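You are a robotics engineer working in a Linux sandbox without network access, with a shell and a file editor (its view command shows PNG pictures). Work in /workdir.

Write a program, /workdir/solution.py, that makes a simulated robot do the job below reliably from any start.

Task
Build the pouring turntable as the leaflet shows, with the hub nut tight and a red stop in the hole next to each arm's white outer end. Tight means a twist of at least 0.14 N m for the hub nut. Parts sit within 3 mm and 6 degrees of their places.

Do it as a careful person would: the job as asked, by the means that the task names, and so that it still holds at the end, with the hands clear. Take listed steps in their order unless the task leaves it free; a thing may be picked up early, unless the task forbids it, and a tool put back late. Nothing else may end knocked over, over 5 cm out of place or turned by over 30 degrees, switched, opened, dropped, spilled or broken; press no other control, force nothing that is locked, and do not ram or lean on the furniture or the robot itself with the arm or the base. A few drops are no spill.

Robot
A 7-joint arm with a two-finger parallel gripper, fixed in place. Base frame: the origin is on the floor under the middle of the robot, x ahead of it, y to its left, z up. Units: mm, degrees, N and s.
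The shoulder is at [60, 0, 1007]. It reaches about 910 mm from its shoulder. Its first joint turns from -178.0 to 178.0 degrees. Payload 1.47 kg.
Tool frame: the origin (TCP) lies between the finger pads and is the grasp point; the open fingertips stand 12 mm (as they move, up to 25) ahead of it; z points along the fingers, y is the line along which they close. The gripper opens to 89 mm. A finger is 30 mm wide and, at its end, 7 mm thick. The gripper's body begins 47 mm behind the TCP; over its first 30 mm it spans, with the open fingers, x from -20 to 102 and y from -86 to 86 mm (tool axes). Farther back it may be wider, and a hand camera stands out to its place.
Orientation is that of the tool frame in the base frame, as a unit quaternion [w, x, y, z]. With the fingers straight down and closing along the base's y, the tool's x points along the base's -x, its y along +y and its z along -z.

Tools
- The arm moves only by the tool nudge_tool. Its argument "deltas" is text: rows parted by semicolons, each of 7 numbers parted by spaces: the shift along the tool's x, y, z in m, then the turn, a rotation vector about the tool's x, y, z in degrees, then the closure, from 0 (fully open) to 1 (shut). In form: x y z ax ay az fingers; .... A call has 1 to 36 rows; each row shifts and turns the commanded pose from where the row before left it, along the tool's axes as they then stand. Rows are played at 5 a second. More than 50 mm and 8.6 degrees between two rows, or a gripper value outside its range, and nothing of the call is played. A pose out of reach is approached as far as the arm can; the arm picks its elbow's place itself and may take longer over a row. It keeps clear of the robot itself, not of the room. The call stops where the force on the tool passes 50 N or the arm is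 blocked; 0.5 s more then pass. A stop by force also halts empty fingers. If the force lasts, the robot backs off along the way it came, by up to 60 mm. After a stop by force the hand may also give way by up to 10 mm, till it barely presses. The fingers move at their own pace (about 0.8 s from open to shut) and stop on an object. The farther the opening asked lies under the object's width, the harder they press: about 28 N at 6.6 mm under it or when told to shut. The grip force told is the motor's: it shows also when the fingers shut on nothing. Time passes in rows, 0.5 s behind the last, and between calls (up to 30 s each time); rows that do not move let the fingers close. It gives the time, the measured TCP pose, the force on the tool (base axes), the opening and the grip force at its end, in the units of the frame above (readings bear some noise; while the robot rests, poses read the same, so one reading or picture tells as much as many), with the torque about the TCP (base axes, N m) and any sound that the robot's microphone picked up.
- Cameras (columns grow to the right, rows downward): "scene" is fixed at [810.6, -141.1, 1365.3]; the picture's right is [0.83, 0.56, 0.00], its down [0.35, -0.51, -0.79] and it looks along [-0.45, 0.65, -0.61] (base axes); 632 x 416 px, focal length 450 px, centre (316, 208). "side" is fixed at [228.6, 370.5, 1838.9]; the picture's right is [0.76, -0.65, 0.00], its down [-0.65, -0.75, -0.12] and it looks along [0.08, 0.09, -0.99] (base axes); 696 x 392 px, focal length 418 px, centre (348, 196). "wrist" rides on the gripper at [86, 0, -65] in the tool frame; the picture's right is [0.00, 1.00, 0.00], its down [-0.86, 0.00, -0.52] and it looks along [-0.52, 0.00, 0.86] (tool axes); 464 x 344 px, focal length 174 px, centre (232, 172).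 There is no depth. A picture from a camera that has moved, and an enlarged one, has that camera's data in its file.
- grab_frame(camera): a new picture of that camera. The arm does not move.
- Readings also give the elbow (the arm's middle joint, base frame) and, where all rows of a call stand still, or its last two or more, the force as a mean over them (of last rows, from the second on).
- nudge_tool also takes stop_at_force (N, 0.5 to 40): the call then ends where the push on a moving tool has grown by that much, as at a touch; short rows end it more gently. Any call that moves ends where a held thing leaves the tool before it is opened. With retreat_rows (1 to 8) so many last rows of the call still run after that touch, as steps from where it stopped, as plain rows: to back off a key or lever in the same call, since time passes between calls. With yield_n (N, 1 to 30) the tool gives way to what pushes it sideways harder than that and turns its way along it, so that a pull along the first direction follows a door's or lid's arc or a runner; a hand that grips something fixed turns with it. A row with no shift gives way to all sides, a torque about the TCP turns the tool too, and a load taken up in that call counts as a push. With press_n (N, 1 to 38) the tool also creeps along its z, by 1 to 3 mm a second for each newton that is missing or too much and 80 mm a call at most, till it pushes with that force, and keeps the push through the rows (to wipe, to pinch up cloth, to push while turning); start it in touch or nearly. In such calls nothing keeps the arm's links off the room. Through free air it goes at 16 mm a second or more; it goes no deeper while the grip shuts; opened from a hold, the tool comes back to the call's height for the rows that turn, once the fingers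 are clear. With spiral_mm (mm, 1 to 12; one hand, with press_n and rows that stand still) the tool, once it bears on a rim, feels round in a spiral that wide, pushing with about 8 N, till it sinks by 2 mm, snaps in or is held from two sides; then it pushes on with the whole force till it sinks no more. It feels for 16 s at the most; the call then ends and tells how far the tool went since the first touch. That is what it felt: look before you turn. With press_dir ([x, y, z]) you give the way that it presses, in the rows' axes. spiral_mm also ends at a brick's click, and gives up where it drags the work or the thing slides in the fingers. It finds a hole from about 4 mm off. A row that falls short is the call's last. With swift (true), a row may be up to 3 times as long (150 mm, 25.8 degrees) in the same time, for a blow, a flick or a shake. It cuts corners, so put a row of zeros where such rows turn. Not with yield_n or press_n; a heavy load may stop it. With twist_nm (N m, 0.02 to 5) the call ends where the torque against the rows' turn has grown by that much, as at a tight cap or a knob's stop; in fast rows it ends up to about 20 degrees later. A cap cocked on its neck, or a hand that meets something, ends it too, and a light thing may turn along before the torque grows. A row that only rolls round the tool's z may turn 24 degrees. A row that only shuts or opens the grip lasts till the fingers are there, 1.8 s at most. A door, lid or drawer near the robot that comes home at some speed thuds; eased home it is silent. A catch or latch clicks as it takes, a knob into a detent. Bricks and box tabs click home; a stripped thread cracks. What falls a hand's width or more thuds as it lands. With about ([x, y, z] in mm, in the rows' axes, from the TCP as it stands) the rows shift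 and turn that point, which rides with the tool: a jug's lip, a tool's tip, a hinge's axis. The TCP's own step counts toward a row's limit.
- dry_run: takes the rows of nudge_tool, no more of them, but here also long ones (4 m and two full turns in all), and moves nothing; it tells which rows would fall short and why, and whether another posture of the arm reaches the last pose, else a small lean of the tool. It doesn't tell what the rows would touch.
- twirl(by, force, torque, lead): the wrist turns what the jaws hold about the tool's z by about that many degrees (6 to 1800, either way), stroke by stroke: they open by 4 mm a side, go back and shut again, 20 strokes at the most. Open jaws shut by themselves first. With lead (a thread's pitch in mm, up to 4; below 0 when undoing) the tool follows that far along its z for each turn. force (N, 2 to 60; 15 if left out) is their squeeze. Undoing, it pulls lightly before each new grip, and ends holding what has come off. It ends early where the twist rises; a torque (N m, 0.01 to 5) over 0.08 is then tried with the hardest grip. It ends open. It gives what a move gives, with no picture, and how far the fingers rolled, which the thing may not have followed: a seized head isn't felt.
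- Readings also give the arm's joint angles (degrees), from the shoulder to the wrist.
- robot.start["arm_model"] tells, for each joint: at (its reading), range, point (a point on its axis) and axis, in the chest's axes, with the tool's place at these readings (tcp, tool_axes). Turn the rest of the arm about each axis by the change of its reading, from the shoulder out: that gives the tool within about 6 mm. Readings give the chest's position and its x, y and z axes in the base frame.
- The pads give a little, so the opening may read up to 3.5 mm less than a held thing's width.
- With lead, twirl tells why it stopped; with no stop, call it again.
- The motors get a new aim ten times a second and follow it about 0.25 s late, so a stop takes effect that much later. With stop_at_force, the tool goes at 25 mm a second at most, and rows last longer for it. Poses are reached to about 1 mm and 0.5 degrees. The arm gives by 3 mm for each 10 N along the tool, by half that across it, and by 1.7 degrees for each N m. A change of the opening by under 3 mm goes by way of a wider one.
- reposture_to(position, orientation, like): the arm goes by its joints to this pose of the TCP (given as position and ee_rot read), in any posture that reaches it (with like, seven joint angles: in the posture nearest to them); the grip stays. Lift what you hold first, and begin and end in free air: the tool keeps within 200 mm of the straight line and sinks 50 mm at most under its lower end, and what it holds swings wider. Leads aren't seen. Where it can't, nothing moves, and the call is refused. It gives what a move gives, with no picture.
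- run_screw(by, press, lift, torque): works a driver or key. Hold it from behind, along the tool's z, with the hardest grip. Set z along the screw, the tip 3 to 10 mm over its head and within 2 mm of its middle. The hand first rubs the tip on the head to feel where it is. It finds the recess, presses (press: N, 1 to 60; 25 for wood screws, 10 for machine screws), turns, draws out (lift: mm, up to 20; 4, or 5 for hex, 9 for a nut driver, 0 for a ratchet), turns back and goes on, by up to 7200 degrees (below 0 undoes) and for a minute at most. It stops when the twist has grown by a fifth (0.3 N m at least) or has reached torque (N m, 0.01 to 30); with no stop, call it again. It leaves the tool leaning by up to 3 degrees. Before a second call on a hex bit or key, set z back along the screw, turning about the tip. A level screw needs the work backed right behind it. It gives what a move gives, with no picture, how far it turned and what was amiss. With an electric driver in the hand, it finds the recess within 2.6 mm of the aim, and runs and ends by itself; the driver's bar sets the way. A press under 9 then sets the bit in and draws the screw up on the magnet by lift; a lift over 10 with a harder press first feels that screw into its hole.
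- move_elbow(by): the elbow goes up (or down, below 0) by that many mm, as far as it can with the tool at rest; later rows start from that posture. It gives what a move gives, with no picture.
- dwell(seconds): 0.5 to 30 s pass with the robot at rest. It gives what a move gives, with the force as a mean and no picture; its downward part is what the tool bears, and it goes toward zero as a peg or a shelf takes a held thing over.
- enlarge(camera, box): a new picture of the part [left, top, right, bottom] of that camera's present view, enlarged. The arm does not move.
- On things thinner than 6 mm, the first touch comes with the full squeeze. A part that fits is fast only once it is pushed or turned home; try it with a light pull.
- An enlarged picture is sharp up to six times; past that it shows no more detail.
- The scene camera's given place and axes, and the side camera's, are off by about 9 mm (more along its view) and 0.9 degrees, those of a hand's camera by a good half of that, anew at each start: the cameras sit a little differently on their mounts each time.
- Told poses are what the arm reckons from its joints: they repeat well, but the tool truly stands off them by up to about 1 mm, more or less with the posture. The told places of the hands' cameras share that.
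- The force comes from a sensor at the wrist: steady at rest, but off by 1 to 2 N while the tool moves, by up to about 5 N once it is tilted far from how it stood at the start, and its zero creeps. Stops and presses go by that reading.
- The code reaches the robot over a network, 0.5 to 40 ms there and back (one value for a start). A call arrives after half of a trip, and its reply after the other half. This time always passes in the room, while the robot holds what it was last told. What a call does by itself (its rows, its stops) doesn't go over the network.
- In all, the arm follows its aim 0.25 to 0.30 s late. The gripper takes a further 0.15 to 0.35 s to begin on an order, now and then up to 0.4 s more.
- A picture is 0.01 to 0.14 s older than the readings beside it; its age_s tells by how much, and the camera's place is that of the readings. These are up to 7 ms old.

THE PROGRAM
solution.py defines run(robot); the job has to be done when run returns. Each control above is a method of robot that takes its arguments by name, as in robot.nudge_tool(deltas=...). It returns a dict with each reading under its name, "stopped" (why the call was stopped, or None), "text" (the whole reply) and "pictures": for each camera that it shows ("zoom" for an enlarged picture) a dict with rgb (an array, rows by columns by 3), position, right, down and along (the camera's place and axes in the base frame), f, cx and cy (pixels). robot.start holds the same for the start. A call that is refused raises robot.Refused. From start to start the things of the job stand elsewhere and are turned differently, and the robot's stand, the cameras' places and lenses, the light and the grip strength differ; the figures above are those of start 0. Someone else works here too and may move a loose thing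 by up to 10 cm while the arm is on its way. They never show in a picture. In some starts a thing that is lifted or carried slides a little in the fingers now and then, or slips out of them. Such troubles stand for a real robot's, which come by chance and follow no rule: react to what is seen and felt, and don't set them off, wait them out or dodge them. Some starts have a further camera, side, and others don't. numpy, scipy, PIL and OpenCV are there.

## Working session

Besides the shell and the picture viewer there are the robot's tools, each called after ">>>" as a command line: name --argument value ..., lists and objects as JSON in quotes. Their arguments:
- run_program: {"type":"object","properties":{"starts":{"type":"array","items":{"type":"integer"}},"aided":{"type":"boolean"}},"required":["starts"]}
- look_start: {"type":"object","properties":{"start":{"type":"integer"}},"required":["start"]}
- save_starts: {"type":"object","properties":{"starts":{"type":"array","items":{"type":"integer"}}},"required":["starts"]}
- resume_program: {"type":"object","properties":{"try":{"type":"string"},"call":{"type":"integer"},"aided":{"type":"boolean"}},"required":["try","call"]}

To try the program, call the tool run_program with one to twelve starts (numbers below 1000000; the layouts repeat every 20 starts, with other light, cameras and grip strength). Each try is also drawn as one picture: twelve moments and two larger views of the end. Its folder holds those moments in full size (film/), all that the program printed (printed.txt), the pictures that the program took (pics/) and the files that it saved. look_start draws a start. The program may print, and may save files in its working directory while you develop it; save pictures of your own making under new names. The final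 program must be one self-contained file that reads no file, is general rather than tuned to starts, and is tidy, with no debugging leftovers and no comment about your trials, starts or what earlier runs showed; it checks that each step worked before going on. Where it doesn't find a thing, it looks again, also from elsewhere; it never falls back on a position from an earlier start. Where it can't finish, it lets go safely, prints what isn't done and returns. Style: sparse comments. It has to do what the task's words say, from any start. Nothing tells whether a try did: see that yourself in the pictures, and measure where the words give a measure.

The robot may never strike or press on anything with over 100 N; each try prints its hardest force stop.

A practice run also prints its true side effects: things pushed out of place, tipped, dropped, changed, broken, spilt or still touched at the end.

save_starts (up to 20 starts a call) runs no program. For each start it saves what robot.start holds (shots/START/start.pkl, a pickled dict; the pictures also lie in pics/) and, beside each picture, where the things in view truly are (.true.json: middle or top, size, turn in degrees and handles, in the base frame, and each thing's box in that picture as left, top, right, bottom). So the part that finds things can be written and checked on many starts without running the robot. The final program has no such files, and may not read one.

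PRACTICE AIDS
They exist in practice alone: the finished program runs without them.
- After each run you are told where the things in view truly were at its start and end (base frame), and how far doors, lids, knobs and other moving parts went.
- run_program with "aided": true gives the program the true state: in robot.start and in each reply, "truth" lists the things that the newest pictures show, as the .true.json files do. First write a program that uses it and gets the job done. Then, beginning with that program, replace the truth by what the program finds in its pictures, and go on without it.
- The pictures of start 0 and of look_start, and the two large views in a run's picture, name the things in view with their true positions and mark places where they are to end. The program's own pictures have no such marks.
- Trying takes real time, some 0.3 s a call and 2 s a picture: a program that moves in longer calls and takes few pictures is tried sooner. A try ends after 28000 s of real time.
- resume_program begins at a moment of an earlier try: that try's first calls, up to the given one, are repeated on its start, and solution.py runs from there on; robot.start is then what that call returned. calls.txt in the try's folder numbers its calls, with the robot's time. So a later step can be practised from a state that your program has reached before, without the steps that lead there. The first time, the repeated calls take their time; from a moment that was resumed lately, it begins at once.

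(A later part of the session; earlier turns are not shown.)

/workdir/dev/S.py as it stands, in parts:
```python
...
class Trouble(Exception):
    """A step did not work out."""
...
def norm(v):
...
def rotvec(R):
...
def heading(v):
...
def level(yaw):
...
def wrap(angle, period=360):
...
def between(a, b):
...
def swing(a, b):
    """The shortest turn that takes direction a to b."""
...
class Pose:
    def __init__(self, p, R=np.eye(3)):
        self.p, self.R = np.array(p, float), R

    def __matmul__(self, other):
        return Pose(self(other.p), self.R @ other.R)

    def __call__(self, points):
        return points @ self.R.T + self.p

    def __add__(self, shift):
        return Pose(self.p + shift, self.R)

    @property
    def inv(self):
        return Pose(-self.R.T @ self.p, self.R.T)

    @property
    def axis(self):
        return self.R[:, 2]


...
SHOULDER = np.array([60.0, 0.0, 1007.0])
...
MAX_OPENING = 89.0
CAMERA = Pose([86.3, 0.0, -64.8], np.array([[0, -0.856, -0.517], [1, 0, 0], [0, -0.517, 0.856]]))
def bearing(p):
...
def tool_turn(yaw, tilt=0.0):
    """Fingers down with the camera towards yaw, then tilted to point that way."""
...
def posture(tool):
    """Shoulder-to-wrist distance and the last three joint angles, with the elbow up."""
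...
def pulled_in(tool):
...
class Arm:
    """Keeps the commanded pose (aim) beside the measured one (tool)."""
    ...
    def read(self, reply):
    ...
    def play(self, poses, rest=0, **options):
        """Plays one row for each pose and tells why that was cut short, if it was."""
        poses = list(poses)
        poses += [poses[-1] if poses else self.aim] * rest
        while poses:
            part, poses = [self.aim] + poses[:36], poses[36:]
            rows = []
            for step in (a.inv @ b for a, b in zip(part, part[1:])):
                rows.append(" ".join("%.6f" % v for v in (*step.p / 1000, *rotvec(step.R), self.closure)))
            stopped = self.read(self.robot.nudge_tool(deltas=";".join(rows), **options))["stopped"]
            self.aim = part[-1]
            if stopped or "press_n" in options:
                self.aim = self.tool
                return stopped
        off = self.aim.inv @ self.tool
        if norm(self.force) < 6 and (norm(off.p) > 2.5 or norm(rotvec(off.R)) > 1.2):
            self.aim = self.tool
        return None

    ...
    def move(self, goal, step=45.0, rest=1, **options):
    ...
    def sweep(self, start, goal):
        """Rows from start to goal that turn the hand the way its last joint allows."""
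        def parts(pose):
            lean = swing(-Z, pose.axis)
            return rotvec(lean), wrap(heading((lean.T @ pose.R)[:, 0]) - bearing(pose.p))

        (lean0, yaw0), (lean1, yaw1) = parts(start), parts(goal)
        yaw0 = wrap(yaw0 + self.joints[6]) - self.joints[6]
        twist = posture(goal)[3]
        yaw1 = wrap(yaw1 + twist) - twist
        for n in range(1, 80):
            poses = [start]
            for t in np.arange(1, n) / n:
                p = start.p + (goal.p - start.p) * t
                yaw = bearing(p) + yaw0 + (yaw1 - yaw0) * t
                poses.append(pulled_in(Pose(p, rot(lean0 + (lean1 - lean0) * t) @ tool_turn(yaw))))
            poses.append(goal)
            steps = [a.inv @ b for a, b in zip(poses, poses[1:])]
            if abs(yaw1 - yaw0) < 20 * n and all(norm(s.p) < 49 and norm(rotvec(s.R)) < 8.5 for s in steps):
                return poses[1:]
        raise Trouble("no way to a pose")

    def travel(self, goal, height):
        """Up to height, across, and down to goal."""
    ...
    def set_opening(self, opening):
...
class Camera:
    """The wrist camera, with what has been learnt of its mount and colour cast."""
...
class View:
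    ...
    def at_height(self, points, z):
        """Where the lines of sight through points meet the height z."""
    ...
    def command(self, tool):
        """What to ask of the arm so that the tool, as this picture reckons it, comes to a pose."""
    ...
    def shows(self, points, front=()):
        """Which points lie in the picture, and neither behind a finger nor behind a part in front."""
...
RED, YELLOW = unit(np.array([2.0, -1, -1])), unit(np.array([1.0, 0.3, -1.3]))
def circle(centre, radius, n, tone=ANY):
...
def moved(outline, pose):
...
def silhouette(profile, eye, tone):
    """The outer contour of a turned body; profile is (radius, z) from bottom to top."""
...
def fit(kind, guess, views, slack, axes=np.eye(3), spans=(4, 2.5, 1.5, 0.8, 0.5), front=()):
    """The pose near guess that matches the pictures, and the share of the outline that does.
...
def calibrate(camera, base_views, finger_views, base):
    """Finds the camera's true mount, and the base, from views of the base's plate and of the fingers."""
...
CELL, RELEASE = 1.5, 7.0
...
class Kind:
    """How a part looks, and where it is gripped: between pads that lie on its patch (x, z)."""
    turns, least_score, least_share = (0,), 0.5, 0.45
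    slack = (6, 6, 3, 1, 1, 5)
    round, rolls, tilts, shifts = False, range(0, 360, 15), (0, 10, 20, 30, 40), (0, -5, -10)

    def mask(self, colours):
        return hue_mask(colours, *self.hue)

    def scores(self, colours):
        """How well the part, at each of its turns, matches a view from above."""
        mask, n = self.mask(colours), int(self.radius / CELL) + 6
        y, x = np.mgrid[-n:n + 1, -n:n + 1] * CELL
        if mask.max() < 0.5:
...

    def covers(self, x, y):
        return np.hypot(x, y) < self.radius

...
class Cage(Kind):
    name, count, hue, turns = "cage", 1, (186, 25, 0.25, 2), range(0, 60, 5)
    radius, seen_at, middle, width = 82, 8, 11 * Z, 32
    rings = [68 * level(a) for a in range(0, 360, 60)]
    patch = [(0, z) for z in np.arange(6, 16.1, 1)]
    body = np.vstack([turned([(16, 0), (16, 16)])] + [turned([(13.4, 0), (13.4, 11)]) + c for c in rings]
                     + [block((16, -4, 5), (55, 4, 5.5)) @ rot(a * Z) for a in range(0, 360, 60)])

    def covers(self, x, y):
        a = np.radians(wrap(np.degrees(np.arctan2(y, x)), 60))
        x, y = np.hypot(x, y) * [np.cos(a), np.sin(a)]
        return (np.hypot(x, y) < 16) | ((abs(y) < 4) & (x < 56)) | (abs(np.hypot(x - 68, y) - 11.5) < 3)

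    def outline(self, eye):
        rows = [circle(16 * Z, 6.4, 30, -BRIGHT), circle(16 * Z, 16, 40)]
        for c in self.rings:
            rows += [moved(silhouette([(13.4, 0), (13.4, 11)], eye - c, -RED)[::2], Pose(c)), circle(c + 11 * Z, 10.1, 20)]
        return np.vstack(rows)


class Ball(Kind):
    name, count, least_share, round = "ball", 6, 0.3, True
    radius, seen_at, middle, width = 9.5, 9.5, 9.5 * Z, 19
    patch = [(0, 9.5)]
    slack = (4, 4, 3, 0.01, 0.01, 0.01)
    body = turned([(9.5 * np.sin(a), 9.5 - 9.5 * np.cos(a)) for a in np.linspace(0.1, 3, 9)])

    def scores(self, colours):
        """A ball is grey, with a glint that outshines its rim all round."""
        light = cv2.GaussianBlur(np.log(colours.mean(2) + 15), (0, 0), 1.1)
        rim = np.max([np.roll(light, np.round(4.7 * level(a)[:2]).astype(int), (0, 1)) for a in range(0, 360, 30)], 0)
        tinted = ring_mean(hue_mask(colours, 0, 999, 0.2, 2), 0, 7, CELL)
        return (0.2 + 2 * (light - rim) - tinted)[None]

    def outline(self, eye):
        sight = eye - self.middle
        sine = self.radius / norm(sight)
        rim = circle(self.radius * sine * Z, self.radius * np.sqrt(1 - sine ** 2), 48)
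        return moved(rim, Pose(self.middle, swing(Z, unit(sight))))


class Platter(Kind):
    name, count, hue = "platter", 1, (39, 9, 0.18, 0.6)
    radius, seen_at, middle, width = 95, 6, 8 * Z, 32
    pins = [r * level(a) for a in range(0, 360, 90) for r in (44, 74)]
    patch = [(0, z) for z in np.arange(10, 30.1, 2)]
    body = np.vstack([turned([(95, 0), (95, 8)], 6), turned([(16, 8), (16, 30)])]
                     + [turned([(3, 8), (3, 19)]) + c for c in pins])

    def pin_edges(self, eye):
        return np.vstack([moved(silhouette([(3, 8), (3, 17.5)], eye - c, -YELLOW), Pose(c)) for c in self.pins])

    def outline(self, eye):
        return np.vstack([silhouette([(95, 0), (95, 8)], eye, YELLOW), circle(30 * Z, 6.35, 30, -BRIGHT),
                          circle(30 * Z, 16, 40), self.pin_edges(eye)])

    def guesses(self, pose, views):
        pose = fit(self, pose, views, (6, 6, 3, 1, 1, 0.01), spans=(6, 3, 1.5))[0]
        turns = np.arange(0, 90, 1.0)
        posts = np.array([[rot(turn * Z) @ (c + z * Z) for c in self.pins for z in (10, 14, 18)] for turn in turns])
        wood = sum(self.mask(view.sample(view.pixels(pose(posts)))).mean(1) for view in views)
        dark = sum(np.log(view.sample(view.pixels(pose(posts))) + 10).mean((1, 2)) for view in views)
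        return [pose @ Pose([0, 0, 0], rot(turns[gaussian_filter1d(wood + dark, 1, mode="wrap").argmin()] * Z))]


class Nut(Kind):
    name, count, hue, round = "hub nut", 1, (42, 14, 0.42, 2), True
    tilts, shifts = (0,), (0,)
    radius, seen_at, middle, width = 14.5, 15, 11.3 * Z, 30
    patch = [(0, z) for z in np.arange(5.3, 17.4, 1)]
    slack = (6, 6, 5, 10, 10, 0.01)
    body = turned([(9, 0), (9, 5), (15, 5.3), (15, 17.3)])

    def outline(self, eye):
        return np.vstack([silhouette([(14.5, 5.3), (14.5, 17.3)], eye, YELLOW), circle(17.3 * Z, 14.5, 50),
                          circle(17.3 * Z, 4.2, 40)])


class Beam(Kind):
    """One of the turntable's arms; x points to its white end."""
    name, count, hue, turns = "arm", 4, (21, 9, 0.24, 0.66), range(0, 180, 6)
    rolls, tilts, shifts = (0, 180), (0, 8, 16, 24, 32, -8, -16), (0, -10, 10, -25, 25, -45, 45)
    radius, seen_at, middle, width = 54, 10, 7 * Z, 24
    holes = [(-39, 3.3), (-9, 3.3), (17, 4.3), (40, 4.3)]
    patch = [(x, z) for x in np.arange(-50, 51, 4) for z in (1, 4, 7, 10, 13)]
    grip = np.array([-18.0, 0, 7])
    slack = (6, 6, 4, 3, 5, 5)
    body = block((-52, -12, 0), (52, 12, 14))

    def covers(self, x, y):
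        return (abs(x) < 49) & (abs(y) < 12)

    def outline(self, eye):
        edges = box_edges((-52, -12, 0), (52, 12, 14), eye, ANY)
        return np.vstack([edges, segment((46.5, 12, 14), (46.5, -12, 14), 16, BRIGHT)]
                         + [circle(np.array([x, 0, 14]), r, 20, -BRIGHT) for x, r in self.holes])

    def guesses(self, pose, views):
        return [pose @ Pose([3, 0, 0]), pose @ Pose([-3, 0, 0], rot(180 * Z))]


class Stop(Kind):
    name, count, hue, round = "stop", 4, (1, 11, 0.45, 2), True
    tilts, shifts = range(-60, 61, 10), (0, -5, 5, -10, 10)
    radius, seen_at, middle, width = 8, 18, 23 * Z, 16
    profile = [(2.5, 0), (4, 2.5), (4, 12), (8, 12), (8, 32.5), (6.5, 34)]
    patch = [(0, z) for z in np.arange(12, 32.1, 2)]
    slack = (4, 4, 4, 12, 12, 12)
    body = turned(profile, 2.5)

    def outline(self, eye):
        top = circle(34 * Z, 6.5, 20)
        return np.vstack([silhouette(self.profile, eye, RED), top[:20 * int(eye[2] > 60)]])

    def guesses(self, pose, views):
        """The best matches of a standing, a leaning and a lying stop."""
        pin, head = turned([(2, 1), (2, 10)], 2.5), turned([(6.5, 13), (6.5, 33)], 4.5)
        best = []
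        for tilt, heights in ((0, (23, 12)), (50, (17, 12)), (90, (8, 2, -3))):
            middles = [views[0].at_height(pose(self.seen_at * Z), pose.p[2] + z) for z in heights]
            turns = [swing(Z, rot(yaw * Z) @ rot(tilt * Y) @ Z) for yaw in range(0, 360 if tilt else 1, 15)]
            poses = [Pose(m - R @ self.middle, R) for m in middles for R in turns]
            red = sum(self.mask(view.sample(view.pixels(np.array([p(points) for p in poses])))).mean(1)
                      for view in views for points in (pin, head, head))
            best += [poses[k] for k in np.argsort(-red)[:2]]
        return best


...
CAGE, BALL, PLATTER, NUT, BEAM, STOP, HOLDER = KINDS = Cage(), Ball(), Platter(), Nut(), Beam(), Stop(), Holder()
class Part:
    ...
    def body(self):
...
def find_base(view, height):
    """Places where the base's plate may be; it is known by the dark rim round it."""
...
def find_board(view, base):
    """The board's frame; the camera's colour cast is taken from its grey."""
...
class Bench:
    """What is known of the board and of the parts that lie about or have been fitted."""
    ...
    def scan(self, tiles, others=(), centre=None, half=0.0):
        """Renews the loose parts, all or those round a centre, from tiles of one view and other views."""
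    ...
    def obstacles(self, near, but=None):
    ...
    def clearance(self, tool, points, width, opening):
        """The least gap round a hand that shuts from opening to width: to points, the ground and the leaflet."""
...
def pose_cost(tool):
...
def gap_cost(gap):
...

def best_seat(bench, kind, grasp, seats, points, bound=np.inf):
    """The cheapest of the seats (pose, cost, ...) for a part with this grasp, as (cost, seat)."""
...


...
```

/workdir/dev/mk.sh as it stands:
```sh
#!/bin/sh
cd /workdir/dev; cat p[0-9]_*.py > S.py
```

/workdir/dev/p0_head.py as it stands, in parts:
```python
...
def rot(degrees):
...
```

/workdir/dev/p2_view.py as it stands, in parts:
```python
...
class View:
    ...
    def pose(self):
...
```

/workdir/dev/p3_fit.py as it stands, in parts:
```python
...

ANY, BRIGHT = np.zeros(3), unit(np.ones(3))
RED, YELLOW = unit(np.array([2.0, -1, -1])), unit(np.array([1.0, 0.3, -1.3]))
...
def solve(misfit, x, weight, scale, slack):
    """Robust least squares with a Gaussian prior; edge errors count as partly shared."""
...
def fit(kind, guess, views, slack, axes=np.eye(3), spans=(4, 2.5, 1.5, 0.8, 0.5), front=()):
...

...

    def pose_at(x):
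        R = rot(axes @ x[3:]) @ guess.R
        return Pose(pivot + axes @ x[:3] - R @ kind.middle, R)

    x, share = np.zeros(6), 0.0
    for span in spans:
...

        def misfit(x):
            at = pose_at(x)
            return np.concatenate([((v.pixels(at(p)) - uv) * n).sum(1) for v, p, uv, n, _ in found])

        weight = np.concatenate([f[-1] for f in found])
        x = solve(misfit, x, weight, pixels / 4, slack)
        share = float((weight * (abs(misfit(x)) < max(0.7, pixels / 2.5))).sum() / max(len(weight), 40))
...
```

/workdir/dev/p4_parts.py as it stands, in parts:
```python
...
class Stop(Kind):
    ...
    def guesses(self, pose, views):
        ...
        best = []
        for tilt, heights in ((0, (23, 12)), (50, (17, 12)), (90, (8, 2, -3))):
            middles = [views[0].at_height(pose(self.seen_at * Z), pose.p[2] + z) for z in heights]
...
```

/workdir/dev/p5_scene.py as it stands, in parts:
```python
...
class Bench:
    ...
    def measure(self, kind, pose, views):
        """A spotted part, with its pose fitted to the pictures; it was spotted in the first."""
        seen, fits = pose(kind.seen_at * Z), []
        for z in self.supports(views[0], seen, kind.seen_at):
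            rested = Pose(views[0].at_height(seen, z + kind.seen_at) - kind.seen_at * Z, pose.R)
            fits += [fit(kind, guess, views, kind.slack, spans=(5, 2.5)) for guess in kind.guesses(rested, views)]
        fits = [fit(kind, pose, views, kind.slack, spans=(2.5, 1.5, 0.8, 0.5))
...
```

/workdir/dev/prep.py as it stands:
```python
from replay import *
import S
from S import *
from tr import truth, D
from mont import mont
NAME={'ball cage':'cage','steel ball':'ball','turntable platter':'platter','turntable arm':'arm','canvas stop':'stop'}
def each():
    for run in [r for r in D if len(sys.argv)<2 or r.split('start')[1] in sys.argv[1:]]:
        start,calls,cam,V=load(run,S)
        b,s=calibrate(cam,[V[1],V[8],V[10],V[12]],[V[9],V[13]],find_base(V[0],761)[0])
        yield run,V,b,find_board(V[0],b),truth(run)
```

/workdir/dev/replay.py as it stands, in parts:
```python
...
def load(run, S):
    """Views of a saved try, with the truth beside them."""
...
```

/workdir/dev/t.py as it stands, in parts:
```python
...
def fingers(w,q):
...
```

```bash
cd /workdir/dev && python3 - <<'E'
s=open('p3_fit.py').read()
s=s.replace("R = rot(axes @ x[3:]) @ guess.R","R = rot(axes @ x[3:6]) @ guess.R")
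s=s.replace("x, share = np.zeros(6), 0.0","x, share = np.zeros(7), 0.0")
s=s.replace("for v, p, uv, n, _ in found])\n\n        weight","for v, p, uv, n, _ in found]) + x[6]\n\n        weight")
s=s.replace("x = solve(misfit, x, weight, pixels / 4, slack)","x = solve(misfit, x, weight, pixels / 4, (*slack, BLUR))")
s=s.replace("ANY, BRIGHT = ","BLUR = 0.3  # pixels by which a whole outline may seem too wide\nANY, BRIGHT = ")
open('p3_fit.py','w').write(s)
s=open('p5_scene.py').read()
s=s.replace('''        seen, fits = pose(kind.seen_at * Z), []
''','''        seen, fits = pose(kind.seen_at * Z), []
        slack = np.array(kind.slack) * (1 if len(views) > 1 else [1, 1, 0.03, 0.3, 0.3, 1])
''').replace("views, kind.slack, spans","views, slack, spans")
open('p5_scene.py','w').write(s)
E
./mk.sh; python3 t3.py
```

```text
006_start0 2.1
  cage 87/1(y0)  ball 77/1 77/2 60/1 70/2 85/1 77/3  plat 71/2(y0)  hub  100(z0 t15)  arm 96/1(y0) 57/6(y0) 99/1(y0) 98/1(y0)  stop 90/1(t2,0) 87/11(t1,0) 95/13(t2,0) 97/10(t94,90)  hold 86 100 96 100
006_start1 2.0
  cage 84/1(y0)  ball 63/3 52/3 70/3 71/3 55/2 79/2  plat 76/1(y0)  hub  90(z0 t8)  arm 88/2(y0) 79/2(y0) 71/3(y0)  stop 82/10(t3,0) 80/11(t3,0) 80/11(t3,0) 81/11(t3,0)  hold 93 86 93 91
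006_start2 2.0
  cage 86/3(y0)  ball 62/3 79/3 89/2  plat 78/2(y0)  hub  83(z0 t4)  arm 94/2(y0) 93/2(y0) 93/2(y0) 93/2(y0)  stop 86/22(t1,0) 84/2(t3,0) 82/11(t2,0) 82/11(t2,0)  hold 81 82 68 74
006_start3 2.0
  cage 84/2(y0)  ball 80/3 77/4 79/3 68/4 81/2 84/2  plat 63/3(y0)  hub  65(z0 t11)  arm 99/2(y0) 97/3(y0) 99/2(y0) 99/2(y0)  stop 88/11(t0,0) 100/10(t1,0) 88/11(t0,0) 98/12(t1,0)  hold 100 86 96 89
005_start6 2.2
  cage 83/2(y0)  ball 66/2 68/2 61/3 91/2 62/3 87/2  plat 75/4(y0)  hub  48(z-11 t13)  arm 88/2(y0) 88/2(y0) 92/2(y0) 93/2(y0)  stop 85/12(t3,0) 83/2(t1,0) 81/10(t3,0) 77/10(t3,0)  hold 82 77 100 91
006_start7 2.3
  cage 89/1(y0)  ball 84/2 72/3 72/3 86/3 56/2 60/3  plat 73/3(y0)  hub    arm 97/2(y0) 97/2(y0) 94/2(y0) 93/16(y0)  stop 86/10(t1,0) 85/22(t0,0) 88/12(t4,0) 86/10(t3,0)  hold 78 71 59 84
005_start8 2.2
  cage 92/2(y0)  ball 83/2 89/2 76/2 72/1 72/2 77/2  plat 86/1(y0)  hub  92(z0 t3)  arm 99/1(y0) 97/1(y0) 98/1(y0) 92/1(y0)  stop 88/11(t1,0) 89/1(t1,0) 88/13(t5,0) 84/10(t3,0)  hold 100 100 82 83
006_start9 1.9
  cage 84/2(y0)  ball 71/2 76/2 85/3 85/14 80/2 91/13  plat 70/1(y0)  hub  92(z-11 t2)  arm 94/1(y0) 95/1(y0) 93/1(y0) 97/1(y0)  stop 90/11(t1,0) 93/11(t1,0) 83/2(t2,0) 90/6(t88,90)  hold 89 86 93 66
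006_start11 1.9
  cage 90/2(y0)  ball 95/2 81/1 75/2 87/13 41/149  plat 72/1(y0)  hub  91(z0 t2)  arm 98/2(y0) 98/2(y0) 97/2(y0) 97/2(y0)  stop 86/1(t1,0) 88/10(t1,0) 97/11(t1,0) 93/10(t89,90)  hold 83 86 66 78
006_start12 2.1
  cage 91/2(y0)  ball 79/3 68/3 72/2 75/3 89/2  plat 83/3(y0)  hub  100(z0 t8)  arm 95/2(y0) 93/3(y0) 98/2(y0) 97/3(y0)  stop 88/10(t1,0) 83/11(t2,0) 85/11(t2,0) 85/4(t46,51)  hold 76 59 77 76
005_start13 2.0
  cage 90/3(y0)  ball 100/2 84/2 81/2 71/4 53/187  plat 79/3(y0)  hub  79(z-10 t27)  arm 98/2(y0) 99/2(y0) 100/3(y0) 97/3(y0)  stop 88/2(t2,0) 88/23(t0,0) 97/2(t2,0) 78/13(t5,0)  hold 93 93 88 99
006_start15 2.2
  cage 89/1(y0)  ball 58/2 79/2 56/2 97/2 79/1  plat 84/1(y0)  hub  99(z0 t16)  arm 95/1(y0) 97/1(y0) 93/1(y0) 51/14(y-1)  stop 83/10(t1,0) 89/1(t2,0) 93/10(t1,0) 86/4(t45,51)  hold 91 81 98 71
006_start16 2.2
  cage 90/1(y0)  ball 81/1 55/2 72/2 74/2 85/12  plat 82/2(y0)  hub  98(z0 t16)  arm 95/2(y0) 97/2(y0) 96/2(y0) 98/3(y0)  stop 88/12(t1,0) 87/12(t1,0) 89/12(t1,0) 84/2(t2,0)  hold 80 61 80 78
006_start18 1.9
  cage 81/1(y0)  ball 73/2 69/2 77/2 77/2 40/180  plat 64/3(y0)  hub  90(z0 t9)  arm 97/4(y0) 95/4(y0) 96/5(y0) 97/4(y0)  stop 86/11(t1,0) 87/14(t1,0) 84/2(t1,0) 96/11(t91,90)  hold 85 72 86 77
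006_start19 2.0
  cage 81/1(y0)  ball 67/2 80/2 79/2 57/2  plat 73/1(y0)  hub  93(z0 t9)  arm 92/1(y0) 87/2(y0) 87/2(y0) 90/1(y0)  stop 87/12(t2,0) 82/12(t3,0) 75/24(t40,0) 87/13(t2,0)  hold 87 81 79 63
```

```bash
cd /workdir/dev && python3 - <<'E'
s=open('p4_parts.py').read()
s=s.replace("((0, (23, 12)), (50, (17, 12)), (90, (8, 2, -3)))","((0, (23.5,)), (50, (18,)), (90, (8,)))")
open('p4_parts.py','w').write(s)
E
./mk.sh; python3 t3.py | grep -o "stop.*hold" | cut -c1-70; grep -n "def guesses" -A14 p4_parts.py | tail -18; ls
```

```text
stop 90/1(t2,0) 87/1(t2,0) 84/1(t2,0) 98/1(t93,90)  hold
stop 82/2(t3,0) 80/2(t4,0) 80/3(t3,0) 81/2(t3,0)  hold
stop 86/2(t2,0) 84/2(t3,0) 82/2(t3,0) 82/2(t2,0)  hold
stop 88/10(t0,0) 100/2(t1,0) 86/2(t1,0) 90/2(t3,0)  hold
stop 83/1(t3,0) 79/2(t2,0) 81/2(t4,0) 75/2(t3,0)  hold
stop 86/2(t2,0) 85/10(t1,0) 85/2(t5,0) 86/2(t3,0)  hold
stop 88/1(t1,0) 89/1(t1,0) 85/1(t5,0) 84/1(t3,0)  hold
stop 89/2(t1,0) 91/2(t1,0) 83/2(t2,0) 92/2(t87,90)  hold
stop 86/2(t1,0) 87/2(t1,0) 95/2(t2,0) 94/1(t88,90)  hold
stop 88/2(t2,0) 83/2(t3,0) 83/2(t2,0) 85/3(t45,51)  hold
stop 88/3(t2,0) 87/11(t1,0) 97/2(t2,0) 72/3(t6,0)  hold
stop 83/1(t1,0) 89/2(t2,0) 93/1(t1,0) 89/2(t40,51)  hold
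stop 88/1(t2,0) 89/2(t2,0) 87/1(t1,0) 84/2(t2,0)  hold
stop 86/3(t1,0) 87/2(t2,0) 84/2(t1,0) 95/2(t89,90)  hold
stop 87/2(t2,0) 82/1(t3,0) 75/18(t40,0) 85/1(t3,0)  hold
169-    def outline(self, eye):
170-        top = circle(34 * Z, 6.5, 20)
--
173:    def guesses(self, pose, views):
174-        """The best matches of a standing, a leaning and a lying stop."""
175-        pin, head = turned([(2, 1), (2, 10)], 2.5), turned([(6.5, 13), (6.5, 33)], 4.5)
176-        best = []
177-        for tilt, heights in ((0, (23.5,)), (50, (18,)), (90, (8,))):
178-            middles = [views[0].at_height(pose(self.seen_at * Z), pose.p[2] + z) for z in heights]
179-            turns = [swing(Z, rot(yaw * Z) @ rot(tilt * Y) @ Z) for yaw in range(0, 360 if tilt else 1, 15)]
180-            poses = [Pose(m - R @ self.middle, R) for m in middles for R in turns]
181-            red = sum(self.mask(view.sample(view.pixels(np.array([p(points) for p in poses])))).mean(1)
182-                      for view in views for points in (pin, head, head))
183-            best += [poses[k] for k in np.argsort(-red)[:2]]
184-        return best
185-
186-
187-class Holder(Kind):
S.py
cal.pkl
cal0.py
e1.py
e2.py
e3.py
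e4.py
geo.py
geo2.py
lib0.py
mk.sh
p0_head.py
p1_arm.py
p2_view.py
p3_fit.py
p4_parts.py
p5_scene.py
prep.py
replay.py
t.py
t2.py
t3.py
tr.py
vis0.py
```

```bash
cd /workdir/dev && python3 - <<'E'
s=open('p4_parts.py').read()
s=s.replace('''        for tilt, heights in ((0, (23.5,)), (50, (18,)), (90, (8,))):
            middles = [views[0].at_height(pose(self.seen_at * Z), pose.p[2] + z) for z in heights]
            turns = [swing(Z, rot(yaw * Z) @ rot(tilt * Y) @ Z) for yaw in range(0, 360 if tilt else 1, 15)]
            poses = [Pose(m - R @ self.middle, R) for m in middles for R in turns]
''','''        for tilt, height in ((0, 23.5), (50, 18), (90, 8)):
            middle = views[0].at_height(pose(self.seen_at * Z), pose.p[2] + height)
            turns = [rot(yaw * Z) @ rot(tilt * Y) for yaw in range(0, 360 if tilt else 1, 15)]
            poses = [Pose(middle - R @ self.middle, R) for R in turns]
''')
# how each kind goes home
s=s.replace('''    radius, seen_at, middle, width = 82, 8, 11 * Z, 32
''','''    radius, seen_at, middle, width, entry, push = 82, 8, 11 * Z, 32, 60, 6
''').replace('''    radius, seen_at, middle, width = 9.5, 9.5, 9.5 * Z, 19
''','''    radius, seen_at, middle, width, entry, push = 9.5, 9.5, 9.5 * Z, 19, 6, 0
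    tilts, shifts = (0,), (0, -4, -8)
''').replace('''    radius, seen_at, middle, width = 95, 6, 8 * Z, 32
''','''    radius, seen_at, middle, width, entry, push = 95, 6, 8 * Z, 32, 41, 6
''').replace('''    radius, seen_at, middle, width = 14.5, 15, 11.3 * Z, 30
''','''    radius, seen_at, middle, width, entry, push = 14.5, 15, 11.3 * Z, 30, 4, 6
''').replace('''    radius, seen_at, middle, width = 54, 10, 7 * Z, 24
''','''    radius, seen_at, middle, width, entry, push = 54, 10, 7 * Z, 24, 11, 15
''').replace('''    radius, seen_at, middle, width = 8, 18, 23 * Z, 16
''','''    radius, seen_at, middle, width, entry, push = 8, 18, 23 * Z, 16, 12, 15
''')
s=s.replace('''    @property
    def grip(self):
        return np.mean(self.patch, 0)[1] * Z
''','''    @property
    def grip(self):
        return np.mean(self.patch, 0)[1] * Z

    def ways(self):
        """Turns of the part about its middle that make no difference to it."""
        return [rot(roll * Z) for roll in self.rolls]
''')
s=s.replace('''    def outline(self, eye):
        sight = eye''','''    def ways(self):
        return [rot(roll * Z) @ rot(-tilt * Y) for roll in self.rolls for tilt in (0, 8, 16, 24)]

    def outline(self, eye):
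        sight = eye''')
s=s.replace('''    def covers(self, x, y):
        return (abs(x) < 49)''','''    def ways(self):
        return [rot(0 * Z)]

    def covers(self, x, y):
        return (abs(x) < 49)''')
s=s.replace('''    def pin_edges(self, eye):
        return np.vstack([moved(silhouette([(3, 8), (3, 17.5)], eye - c, -YELLOW), Pose(c)) for c in self.pins])

    def outline(self, eye):
        return np.vstack([silhouette([(95, 0), (95, 8)], eye, YELLOW), circle(30 * Z, 6.35, 30, -BRIGHT),
                          circle(30 * Z, 16, 40), self.pin_edges(eye)])
''','''    def ways(self):
        return [rot(roll * Z) for roll in range(0, 360, 90)]

    def outline(self, eye):
        pins = [moved(silhouette([(3, 8), (3, 17.5)], eye - c, -YELLOW), Pose(c)) for c in self.pins]
        return np.vstack([silhouette([(95, 0), (95, 8)], eye, YELLOW), circle(30 * Z, 6.35, 30, -BRIGHT),
                          circle(30 * Z, 16, 40), *pins])
''')
open('p4_parts.py','w').write(s)

s=open('p5_scene.py').read()
a=s.index('def best_seat(')
s=s[:a]+'''def turned_about(point, R):
    return Pose(point - R @ point, R)


def best_seat(bench, kind, grasp, seat, points):
    """The cheapest way to hold a part at its seat with this grasp, as (cost, pose of the part)."""
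    best = (np.inf, None)
    poses = [(seat + rise * Z) @ turned_about(kind.middle, R) for R in kind.ways() for rise in kind.rises]
    costs = [pose_cost(pose @ grasp) + 0.1 * (pose(kind.middle) - seat(kind.middle))[2] for pose in poses]
    for k in np.argsort(costs):
        if costs[k] >= best[0]:
            break
        cost = costs[k] + gap_cost(bench.clearance(poses[k] @ grasp, points, kind.width, kind.width + RELEASE))
        if cost < best[0]:
            best = (cost, poses[k])
    return best


def plan_grasp(bench, part, seat):
    """The cheapest (cost, grasp, opening) that takes the part from where it is to the seat."""
    kind, options, placing, best = part.kind, [], {}, (np.inf, None, None)
    around, points = bench.obstacles(part.middle, but=part), bench.obstacles(seat(kind.middle), but=part)
    for k, (hold, cost) in enumerate(holds(kind)):
        for R in kind.ways() if kind.round else [rot(roll * Z) for roll in kind.rolls]:
            grasp = turned_about(kind.grip, R) @ hold
            options.append((cost + pose_cost(part.pose @ grasp), k if kind.round else len(options), grasp, hold))
    for cost, key, grasp, hold in sorted(options, key=lambda option: option[0]):
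        if cost + placing.get(key, 0) >= best[0]:
            continue
        own = kind.body[abs(grasp.inv(kind.body)[:, 1]) > kind.width / 2 + 3]
        gap, opening = min((gap_cost(bench.clearance(part.pose @ grasp, np.vstack([around, part.pose(own)]),
                                                     kind.width, kind.width + play)) + extra, kind.width + play)
                           for play, extra in ((13, 0), (7, 0.25)))
        if cost + gap < best[0]:
            if key not in placing:
                placing[key] = best_seat(bench, kind, hold if kind.round else grasp, seat, points)[0]
            if cost + gap + placing[key] < best[0]:
                best = (cost + gap + placing[key], grasp, opening)
    return best


'''
open('p5_scene.py','w').write(s)
s=open('p4_parts.py').read()
s=s.replace("    round, rolls, tilts, shifts = False, range(0, 360, 15), (0, 10, 20, 30, 40), (0, -5, -10)\n","    round, rolls, tilts, shifts, rises = False, range(0, 360, 15), (0, 10, 20, 30, 40), (0, -5, -10), (0,)\n")
s=s.replace("    tilts, shifts = (0,), (0, -4, -8)\n","    tilts, shifts, rises = (0,), (0, -4, -8), (0, 3, 6)\n")
open('p4_parts.py','w').write(s)

s=open('p1_arm.py').read()
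s=s.replace('''            lean = swing(-Z, pose.axis)
            return rotvec(lean), wrap(heading((lean.T @ pose.R)[:, 0]) - bearing(pose.p))
''','''            yaw = heading((swing(pose.axis, -Z) @ pose.R)[:, 0])
            return rotvec(tool_turn(yaw).T @ pose.R), wrap(yaw - bearing(pose.p))
''').replace("rot(lean0 + (lean1 - lean0) * t) @ tool_turn(yaw)","tool_turn(yaw) @ rot(lean0 + (lean1 - lean0) * t)")
s=s.replace("(norm(off.p) > 2.5 or norm(rotvec(off.R)) > 1.2)","rest and (norm(off.p) > 1.5 or norm(rotvec(off.R)) > 0.8)")
open('p1_arm.py','w').write(s)
E
cat > p6_job.py <<'E'
# ---------------------------------------------------------------- the job

BALL_DROP = 8.0
TRAVEL, BACK = 130.0, 40.0
TIGHT, PITCH = 0.25, 1.25


def look_pose(target, yaw, tilt, distance):
    """The tool's pose that puts the target in the middle of the picture."""
    R = tool_turn(yaw, tilt)
    return pulled_in(Pose(target - distance * R @ CAMERA.axis - R @ CAMERA.p, R))


def over(point, yaw, height):
    """The tool's pose that puts the camera so high over a point."""
    R = tool_turn(yaw, np.interp(norm((point - SHOULDER)[:2]), (400, 650, 830), (8, 20, 38)))
    return pulled_in(Pose(point + height * Z - R @ CAMERA.p, R))


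class Job:
    def __init__(self, robot):
        self.robot, self.arm = robot, Arm(robot)
        self.camera = Camera(robot, self.arm)
        self.bench, self.height = None, 900.0

    def go(self, tool):
        stopped = self.arm.travel(tool, self.height)
        if stopped:
            raise Trouble("a move was cut short: %s" % stopped)

    # ------------------------------------------------------------ looking

    def find_bench(self):
        scene, arm, camera = self.robot.start["pictures"]["scene"], self.arm, self.camera
        ahead = bearing(scene["position"] + scene["along"] * (750 - scene["position"][2]) / scene["along"][2])
        for yaw in wrap(ahead + np.array([0, -45, 45, -90, 90])).clip(-150, 150):
            self.go(Pose((SHOULDER + 470 * level(yaw)) * [1, 1, 0] + 1100 * Z, tool_turn(yaw, 31)))
            first = camera.take()
            for base in find_base(first, 760):
                camera.mount, views, fingers = Pose([0, 0, 0]), [camera.take(base, 110)], []
                if calibrate(camera, views, [], base)[1] < 0.7:
                    continue
                for turn, tilt in ((95, 0), (0, 22), (-95, 0)):
                    self.go(look_pose(base, bearing(base) + turn, tilt, 240 + tilt))
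                    views.append(camera.take(base, 105))
                    fingers.append(camera.take(arm.tool(5 * Z), 45))
                base, share = calibrate(camera, views, fingers, base)
                note("calibrated", base, share, camera.mount.p)
                if share > 0.7:
                    self.bench = Bench(find_board(first, base))
                    self.height = self.bench.board.p[2] + TRAVEL
                    return
                break
        raise Trouble("the base was not found")

    def survey(self):
        board = self.bench.board
        self.arm.set_opening(MAX_OPENING)
        R = board.R @ tool_turn(90, 20)
        self.go(pulled_in(Pose(board(np.array([0, -70, 450])) - R @ CAMERA.p, R)))
        self.bench.scan([self.camera.take(board(np.array([u, v, 0])), 140) for u in (-350, 0, 350) for v in (50, -130)])
        note("survey", self.bench)

    def inspect(self, point, half=100.0):
        """Renews what is known round a point, from two sides."""
        point = np.array([*point[:2], self.bench.board.p[2]])
        self.arm.set_opening(MAX_OPENING)
        yaw, views = bearing(point), []
        side = level(yaw + 90) * np.copysign(110, wrap(bearing(self.bench.plate.p) - yaw))
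        for shift in (side, 0 * side):
            self.go(over(point + shift, yaw, 245))
            views.append(self.camera.take(point + 10 * Z, half + 15))
        self.bench.scan(views[1:], views[:1], point, half)
        note("inspect", self.bench, point)

    def search(self, kind):
        """The loose parts of a kind; if none is known, the bench is looked over, at last from near by."""
        def known():
            return [p for p in self.bench.loose if p.kind is kind and p.share > kind.least_share]

        if not known():
            self.survey()
        for u, v in ((0, 0), (0, -170), (230, -150), (430, -150), (430, 60), (220, 60),
                     (-220, 60), (-430, 60), (-430, -150), (-230, -150)):
            if not known():
                self.inspect(self.bench.board(np.array([u, v, 0])), 125)
        return known()

    # ------------------------------------------------------------ taking a part

    def choose(self, kind, seats):
        """A part, freshly measured, with a seat that it can be brought to; the farthest seats go first."""
        parts = sorted(self.search(kind), key=lambda p: -p.share)
        if not parts:
            raise Missing("no %s was found" % kind.name)
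        for seat in sorted(seats, key=lambda seat: -norm((seat.pose.p - SHOULDER)[:2])):
            cost, part = np.inf, None
            for other in parts:
                if cost > 1.2:
                    cost, part = min((cost, part), (plan_grasp(self.bench, other, seat.pose)[0], other), key=lambda c: c[0])
            if part:
                break
        else:
            part = parts[0]
        self.inspect(part.middle, max(100, kind.radius + 40))
        parts = [p for p in self.bench.loose if p.kind is kind and p.share > kind.least_share
                 and norm((p.middle - part.middle)[:2]) < 25]
        if not parts:
            raise Trouble("the %s is no longer there" % kind.name)
        return min(parts, key=lambda p: norm(p.middle - part.middle)), seat

    def take(self, part, grasp, opening):
        """Grips a part and lifts it; gives the grasp as it came out."""
        arm, kind = self.arm, part.kind
        arm.set_opening(opening)
        self.go(part.pose @ grasp @ Pose(-BACK * Z))
        view = self.camera.take(part.middle, kind.radius + 14)
        pose, share = fit(kind, part.pose, [view], np.array(kind.slack) * [0.4, 0.4, 0.15, 0.3, 0.3, 0.5])
        note("pregrasp", kind.name, share, pose.p - part.pose.p, rotvec(pose.R @ part.pose.R.T), view)
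        if share < 0.7 * kind.least_share or norm(pose(kind.middle) - part.middle) > 5:
            raise Trouble("the %s has moved" % kind.name)
        tool = view.command(pose @ grasp)
        arm.move(tool @ Pose(-0.75 * BACK * Z))
        if arm.move(tool, step=4, stop_at_force=5) and norm(arm.tool.p - tool.p) > 2.5:
            arm.move(tool @ Pose(-BACK * Z))
            raise Trouble("the fingers met something by the %s" % kind.name)
        arm.grip(0)
        note("gripped", arm.opening, arm.force)
        self.bench.loose.remove(part)
        if not self.holds(kind):
            self.let_go(opening)
            raise Trouble("the grip missed the %s" % kind.name)
        arm.move(arm.aim + 25 * Z, step=8, rest=0)

    def holds(self, kind):
        return -5 < self.arm.opening - kind.width < 2.5

    def let_go(self, opening):
        self.arm.grip(opening)
        self.arm.move(self.arm.aim + BACK * Z, step=10, rest=2)

    # ------------------------------------------------------------ fitting it

    def in_hand(self, kind, grasp):
        """A picture of the held part, and the grasp that it shows."""
        view = self.camera.take((self.arm.tool @ grasp.inv)(kind.middle), kind.radius + 14)
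        slack = (4, 0.4, 4, 1, 8, 1) if kind is not BALL else (4, 0.4, 4, 0.01, 0.01, 0.01)
        pose, share = max((fit(kind, view.tool @ grasp.inv, [view], slack, view.tool.R, spans)
                           for spans in ((2, 1, 0.5, 0.3), (8, 5, 3, 2, 1, 0.5, 0.3))), key=lambda f: f[1])
        change = grasp @ view.tool.inv @ pose
        note("inhand", kind.name, share, (view.tool.inv @ pose)(kind.middle) - grasp.inv(kind.middle), rotvec(view.tool.R.T @ pose.R @ grasp.R), view)
        return view, pose.inv @ view.tool if share > 0.7 * kind.least_share else grasp

    def refit(self, part, view, front=()):
        """Renews the pose of a fitted part, which may have turned about the spindle."""
        front = [*front, *(p for p in self.bench.fitted if p.middle[2] > part.middle[2] + 3 and p.kind is not BALL)]
        pose, share = fit(part.kind, part.pose, [view], (1.5, 1.5, 0.6, 0.2, 0.2, 3), front=front)
        note("refit", part.kind.name, share, pose.p - part.pose.p, rotvec(pose.R @ part.pose.R.T), view)
        if share > part.kind.least_share:
            part.pose = pose

    def line_up(self, kind, grasp, seat):
        """Holds the part over its seat; gives the tool's pose that seats it."""
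        arm, bench = self.arm, self.bench
        for _ in range(4):
            goal = best_seat(bench, kind, grasp, seat.pose, bench.obstacles(seat.pose(kind.middle)))[1]
            if goal is None:
                raise Trouble("the %s cannot reach its seat as it is held" % kind.name)
            hover = goal @ grasp + (kind.entry + 14) * Z
            if norm(hover.p - arm.aim.p) < 15 and norm(rotvec(hover.R.T @ arm.aim.R)) < 12:
                arm.move(hover, step=8, rest=2)
            else:
                self.go(hover)
            if not self.holds(kind):
                raise Trouble("the %s slipped out of the fingers" % kind.name)
            way = seat.pose.inv @ goal
            view, grasp = self.in_hand(kind, grasp)
            if seat.parent:
                wide = self.camera.take(seat.pose.p, 45 if kind in (STOP, NUT) else 110)
                self.refit(seat.parent, wide, [Part(kind, view.tool @ grasp.inv)])
            tool = view.command(seat.pose @ way @ grasp)
            if norm((tool.p - arm.aim.p)[:2]) < 4 and norm(rotvec(tool.R.T @ arm.aim.R)) < 3:
                break
        return tool

    def lower(self, kind, tool):
        """Feels the part down into its seat."""
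        arm = self.arm
        arm.move(tool + (kind.entry + 4) * Z, step=8, rest=2)
        if not kind.push:
            arm.move(tool, step=2.5, stop_at_force=3)
            return
        down = [float(v) for v in -tool.R[2]]
        for attempt in range(3):
            arm.move(tool + -3 * Z, step=2.5, rest=0, stop_at_force=4)
            note("lower", arm.tool.p - tool.p, arm.force, arm.reply["stopped"])
            if arm.tool.p[2] - tool.p[2] < kind.entry - 4:
                break
            arm.play([], rest=3, press_n=10, press_dir=down, spiral_mm=4)
            note("spiral", arm.tool.p - tool.p, arm.force, arm.reply["text"])
            tool = Pose([*arm.tool.p[:2], tool.p[2]], tool.R)
            if arm.tool.p[2] - tool.p[2] < 2:
                break
        arm.play([], rest=6, press_n=kind.push, press_dir=down)
        note("pushed", arm.tool.p - tool.p, arm.force, arm.reply["ft_torque"], arm.reply["stopped"])

    def tighten(self):
        for _ in range(6):
            reply = self.arm.read(self.robot.twirl(by=1800, force=15, torque=TIGHT, lead=PITCH))
            self.arm.aim = self.arm.tool
            note("twirl", reply["text"], {k: v for k, v in reply.items() if k != "text"})
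            if reply["stopped"]:
                break

    def check(self, kind, pose):
        """The part as it now sits, if that is at this pose."""
        view = self.camera.take(pose(kind.middle), kind.radius + 14)
        found, share = fit(kind, pose, [view], (2, 2, 1.5, 1.5, 1.5, 3))
        note("check", kind.name, share, found.p - pose.p, rotvec(found.R @ pose.R.T), view)
        return Part(kind, found, share)

    def fit_all(self, kind, seats):
        bench, failures = self.bench, 0
        while seats:
            try:
                part, seat = self.choose(kind, seats)
                cost, grasp, opening = plan_grasp(bench, part, seat.pose)
                if grasp is None:
                    raise Trouble("there is no grasp on the %s" % kind.name)
                note("plan", kind.name, cost, opening, grasp.inv(kind.grip), between(grasp.axis, -Z), posture(part.pose @ grasp))
                self.take(part, grasp, opening)
                if kind is BALL:
                    grasp = turned_about(kind.middle, tool_turn(0) @ grasp.R.T) @ grasp
                tool = self.line_up(kind, grasp, seat)
                self.lower(kind, tool)
                pose = self.arm.tool @ grasp.inv
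                if kind is NUT:
                    self.tighten()
                self.let_go(kind.width + RELEASE)
                rest = seat.pose + (-BALL_DROP if kind is BALL else -6.5 if kind is NUT else 0) * Z
                if not kind.round:
                    rest = Pose(rest.p, rot(heading(pose.R[:, 0]) * Z))
                bench.fitted.append(self.check(kind, rest))
                seats.remove(seat)
            except Missing:
                raise
            except Trouble as trouble:
                note("TROUBLE", trouble)
                failures += 1
                if failures > 2:
                    raise
        return bench.fitted[-1]

    def build(self):
        self.find_bench()
        self.survey()
        plate = self.bench.plate
        cage = self.fit_all(CAGE, [Seat(None, plate)])
        self.fit_all(BALL, [Seat(cage, Pose(c + BALL_DROP * Z)) for c in CAGE.rings])
        platter = self.fit_all(PLATTER, [Seat(None, plate + 19 * Z)])
        self.fit_all(NUT, [Seat(platter, Pose(37 * Z))])
        self.fit_all(BEAM, [Seat(platter, Pose(83 * level(a) + 8 * Z, rot(a * Z))) for a in range(0, 360, 90)])
        self.fit_all(STOP, [Seat(p, Pose([40, 0, 2])) for p in self.bench.fitted if p.kind is BEAM])
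        self.survey()


class Missing(Trouble):
    pass


class Seat:
    """Where a part belongs, on another part or in the room."""

    def __init__(self, parent, offset):
        self.parent, self.offset = parent, offset

    @property
    def pose(self):
        return self.parent.pose @ self.offset if self.parent else self.offset


def run(robot):
    job = Job(robot)
    try:
        job.build()
    except Trouble as trouble:
        print("Not done:", trouble)
E
cat > spy.py <<'E'


# ================================================================ DEV ONLY
import pickle as _pk, time as _t, traceback as _tb, os as _os
np.set_printoptions(precision=1, suppress=True, linewidth=250)
_spy = None
_NAME={'ball cage':'cage','steel ball':'ball','turntable platter':'platter','turntable arm':'arm','canvas stop':'stop'}
def _err(kind, pose):
    T=[t for t in (_spy.truth or []) if _NAME.get(t['name'])==kind.name]
    if not T: return ''
    mid=pose({'stop':17,'platter':15,'cage':8}.get(kind.name,kind.middle[2])*Z)
    t=min(T,key=lambda t:norm(mid-t['centre']))
    return 'e%.0f'%norm(mid-t['centre'])+(' t%d/%d'%(between(pose.axis,Z),t['tilt']) if t['tilt'] or between(pose.axis,Z)>4 else '')
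def _fmt(a):
    if isinstance(a,float) or isinstance(a,np.floating): return '%.2f'%a
    if isinstance(a,View): return '<pic %d>'%a.number
    if isinstance(a,Bench): return ' '.join('%s:%d(%s)'%(p.kind.name[:4],100*p.share,_err(p.kind,p.pose) or 't%d z%.0f'%(between(p.pose.axis,Z),p.pose.p[2]-a.board.p[2])) for p in a.loose if p.kind is not HOLDER and not getattr(p,'told',0) and not setattr(p,'told',1))
    if isinstance(a,tuple): return str(np.array(a))
    return str(a)
def note(*a):
    line='%3d %4.0f '%(len(_spy.calls),_spy.clock)+' '.join(_fmt(x) for x in a)
    if _spy.log: 
        with open(_spy.log,'a') as f: print(line,file=f)
    else: print(line)
_vi=View.__init__
def _vinit(s,c,p): _vi(s,c,p); s.number=len(_spy.calls) if _spy else 0
View.__init__=_vinit
class Spy:
    def __init__(s, robot, log='log.txt', past=None, start=None):
        s.r=robot; s.start=start or robot.start; s.Refused=robot.Refused; s.calls=[]; s.truth=s.start.get('truth'); s.clock=0; s.log=log; s.past=past or []
    def __getattr__(s, name):
        def call(**kw):
            if len(s.calls)<len(s.past):
                n,k,rep=s.past[len(s.calls)]
                if n!=name: raise RuntimeError('replay differs at %d: %s / %s'%(len(s.calls)+1,n,name))
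            else: rep=getattr(s.r,name)(**kw)
            s.calls.append((name,kw,rep)); s.truth=rep.get('truth',s.truth) if rep.get('pictures') else s.truth; s.clock=rep.get('clock',s.clock)
            if rep.get('stopped') and 'stop_at_force' not in kw: note('  stopped',name,rep['stopped'])
            return rep
        return call
def _load(run, n=None):
    from PIL import Image
    start,calls=_pk.load(open('/workdir/runs/%s/calls.pkl'%run,'rb'))
    for k,(name,kw,rep) in enumerate(calls[:n]):
        for c,p in rep.get('pictures',{}).items(): p['rgb']=np.array(Image.open('/workdir/runs/%s/pics/%03d_%s.png'%(run,k+1,c)).convert('RGB'))
    return start,calls[:n]
_run=run
RESUME=None
def run(robot):
    global _spy
    _spy=Spy(robot)
    if RESUME:
        start,past=_load(*RESUME); _spy=Spy(robot,past=past,start=start)
    try: _run(_spy)
    except Exception: note(_tb.format_exc()); print(_tb.format_exc()[-600:])
    for name,kw,rep in _spy.calls:
        for p in rep.get('pictures',{}).values(): p.pop('rgb',None)
    _pk.dump((_spy.start,_spy.calls),open('calls.pkl','wb'))
E
cat > mk.sh <<'E'
#!/bin/sh
cd /workdir/dev; cat p[0-9]_*.py spy.py > S.py; cp S.py ../solution.py
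E
./mk.sh; cat > t3.py <<'E'
from prep import *
import time
for run,V,b,board,T in each():
    bench=Bench(board); bench.scan(V[2:8]); print(run)
    for p in bench.loose:
        k=p.kind
        if k is HOLDER: continue
        far=bench.plate.p+0
        seat={CAGE:bench.plate,BALL:bench.plate+(68*level(45)+8*Z),PLATTER:bench.plate+19*Z,NUT:bench.plate+56*Z,BEAM:bench.plate@Pose([0,83,27],rot(90*Z)),STOP:bench.plate@Pose([0,123,29])}[k]
        t0=time.time(); c,g,o=plan_grasp(bench,p,seat)
        print('  ',k.name,'%.2f'%c,'%.1fs'%(time.time()-t0),*( (o,g.inv(k.grip),round(between(g.axis,-Z)),np.array(posture(p.pose@g))) if g else ()))
E
python3 t3.py 0 12
```

```text
006_start0
   cage 0.69 6.9s 45 [-10.   -0.   20.1] 20 [620.4 -21.9  65.7 104.3]
   ball 0.17 0.9s 32 [ 0.  0. 19.] 0 [445.6   0.   36.7  -0. ]
   ball 0.17 0.9s 32 [ 0.  0. 19.] 0 [479.9   0.   40.3  -0. ]
   ball 0.22 1.1s 32 [ 0.  0. 19.] 0 [383.1   0.   31.1  -0. ]
   ball 0.25 0.8s 32 [ 0.  0. 19.] 0 [373.2   0.   30.3  -0. ]
   ball 0.17 1.3s 32 [ 0.  0. 19.] 0 [521.2   0.   45.1  -0. ]
   ball 0.37 0.9s 32 [-8.  0. 19.] 8 [605.3   0.   49.7  -0. ]
   platter 0.61 0.8s 45 [-10.    0.   18.6] 30 [623.2  25.8  35.6 -48.1]
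   hub nut 0.42 0.1s 43 [ 0.   0.  20.2] 0 [426.2 -28.2  31.7  93. ]
   arm 0.96 0.4s 37 [10.   0.  21.9] 0 [504.6   1.9  42.6  33.6]
   arm 0.98 0.2s 37 [ 0.   0.  23.4] 8 [607.5   6.3  51.8 -54.4]
   arm 1.72 0.7s 37 [10.   0.  23.4] 0 [ 551.8    1.6   49.2 -151.4]
   arm 0.97 0.4s 37 [ 0.   0.  23.4] 8 [557.8  -5.8  42.9  48.1]
   stop 0.37 6.1s 29 [-10.  -0.  13.] 20 [440.1 -33.7  29.1  91.5]
   stop 0.24 3.5s 29 [ 0.  0. 16.] 20 [394.6 -34.5  32.1 109.6]
   stop 0.70 12.0s 29 [-10.  -0.  22.] 20 [415.5 -30.4  37.2 104.2]
   stop inf 2.3s
006_start12
   cage 0.66 3.2s 45 [-10.    0.   20.1] 20 [577.2  24.1  42.  -69.6]
   ball 0.15 1.1s 32 [ 0.  0. 19.] 0 [426.   0.  35.  -0.]
   ball 0.15 1.0s 32 [ 0.  0. 19.] 0 [472.5   0.   39.6  -0. ]
   ball 0.16 0.6s 32 [ 0.  0. 19.] 0 [416.5   0.   34.1  -0. ]
   ball 0.15 0.8s 32 [ 0.  0. 19.] 0 [490.7   0.   41.6  -0. ]
   ball 1.57 0.8s 32 [-8. -0. 19.] 0 [ 304.9    0.    23.8 -164.7]
   platter 0.42 1.0s 45 [-10.   -0.   18.6] 20 [601.8   6.5  36.  -15.9]
   hub nut 0.22 0.2s 43 [ 0.   0.  20.2] 0 [404.  -13.3  38.3 -55.7]
   arm 0.83 0.3s 37 [ 0.   0.  20.4] 0 [430.5   2.6  34.4  36.2]
   arm 0.74 0.2s 37 [ 0.   0.  21.9] 0 [601.3  -0.5  56.9 -69.3]
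   arm 0.76 0.3s 37 [ 0.   0.  21.9] 0 [506.3   2.5  42.3  39.7]
   arm 0.77 0.3s 37 [ 0.   0.  23.4] 0 [546.2   2.6  47.6  43.5]
   stop 0.13 3.1s 29 [-5.  0. 13.] 10 [370.3 -20.1  32.9  94.7]
   stop 0.16 2.8s 29 [ 0.  0. 13.] 10 [412.5  11.5  44.8  19.2]
   stop 0.15 2.6s 29 [ 0. -0. 13.] 10 [381.9   9.5  43.4  19.4]
   stop 0.52 4.6s 29 [10.   0.  17.5] 20 [342.8  51.5  33.1  58.6]
```

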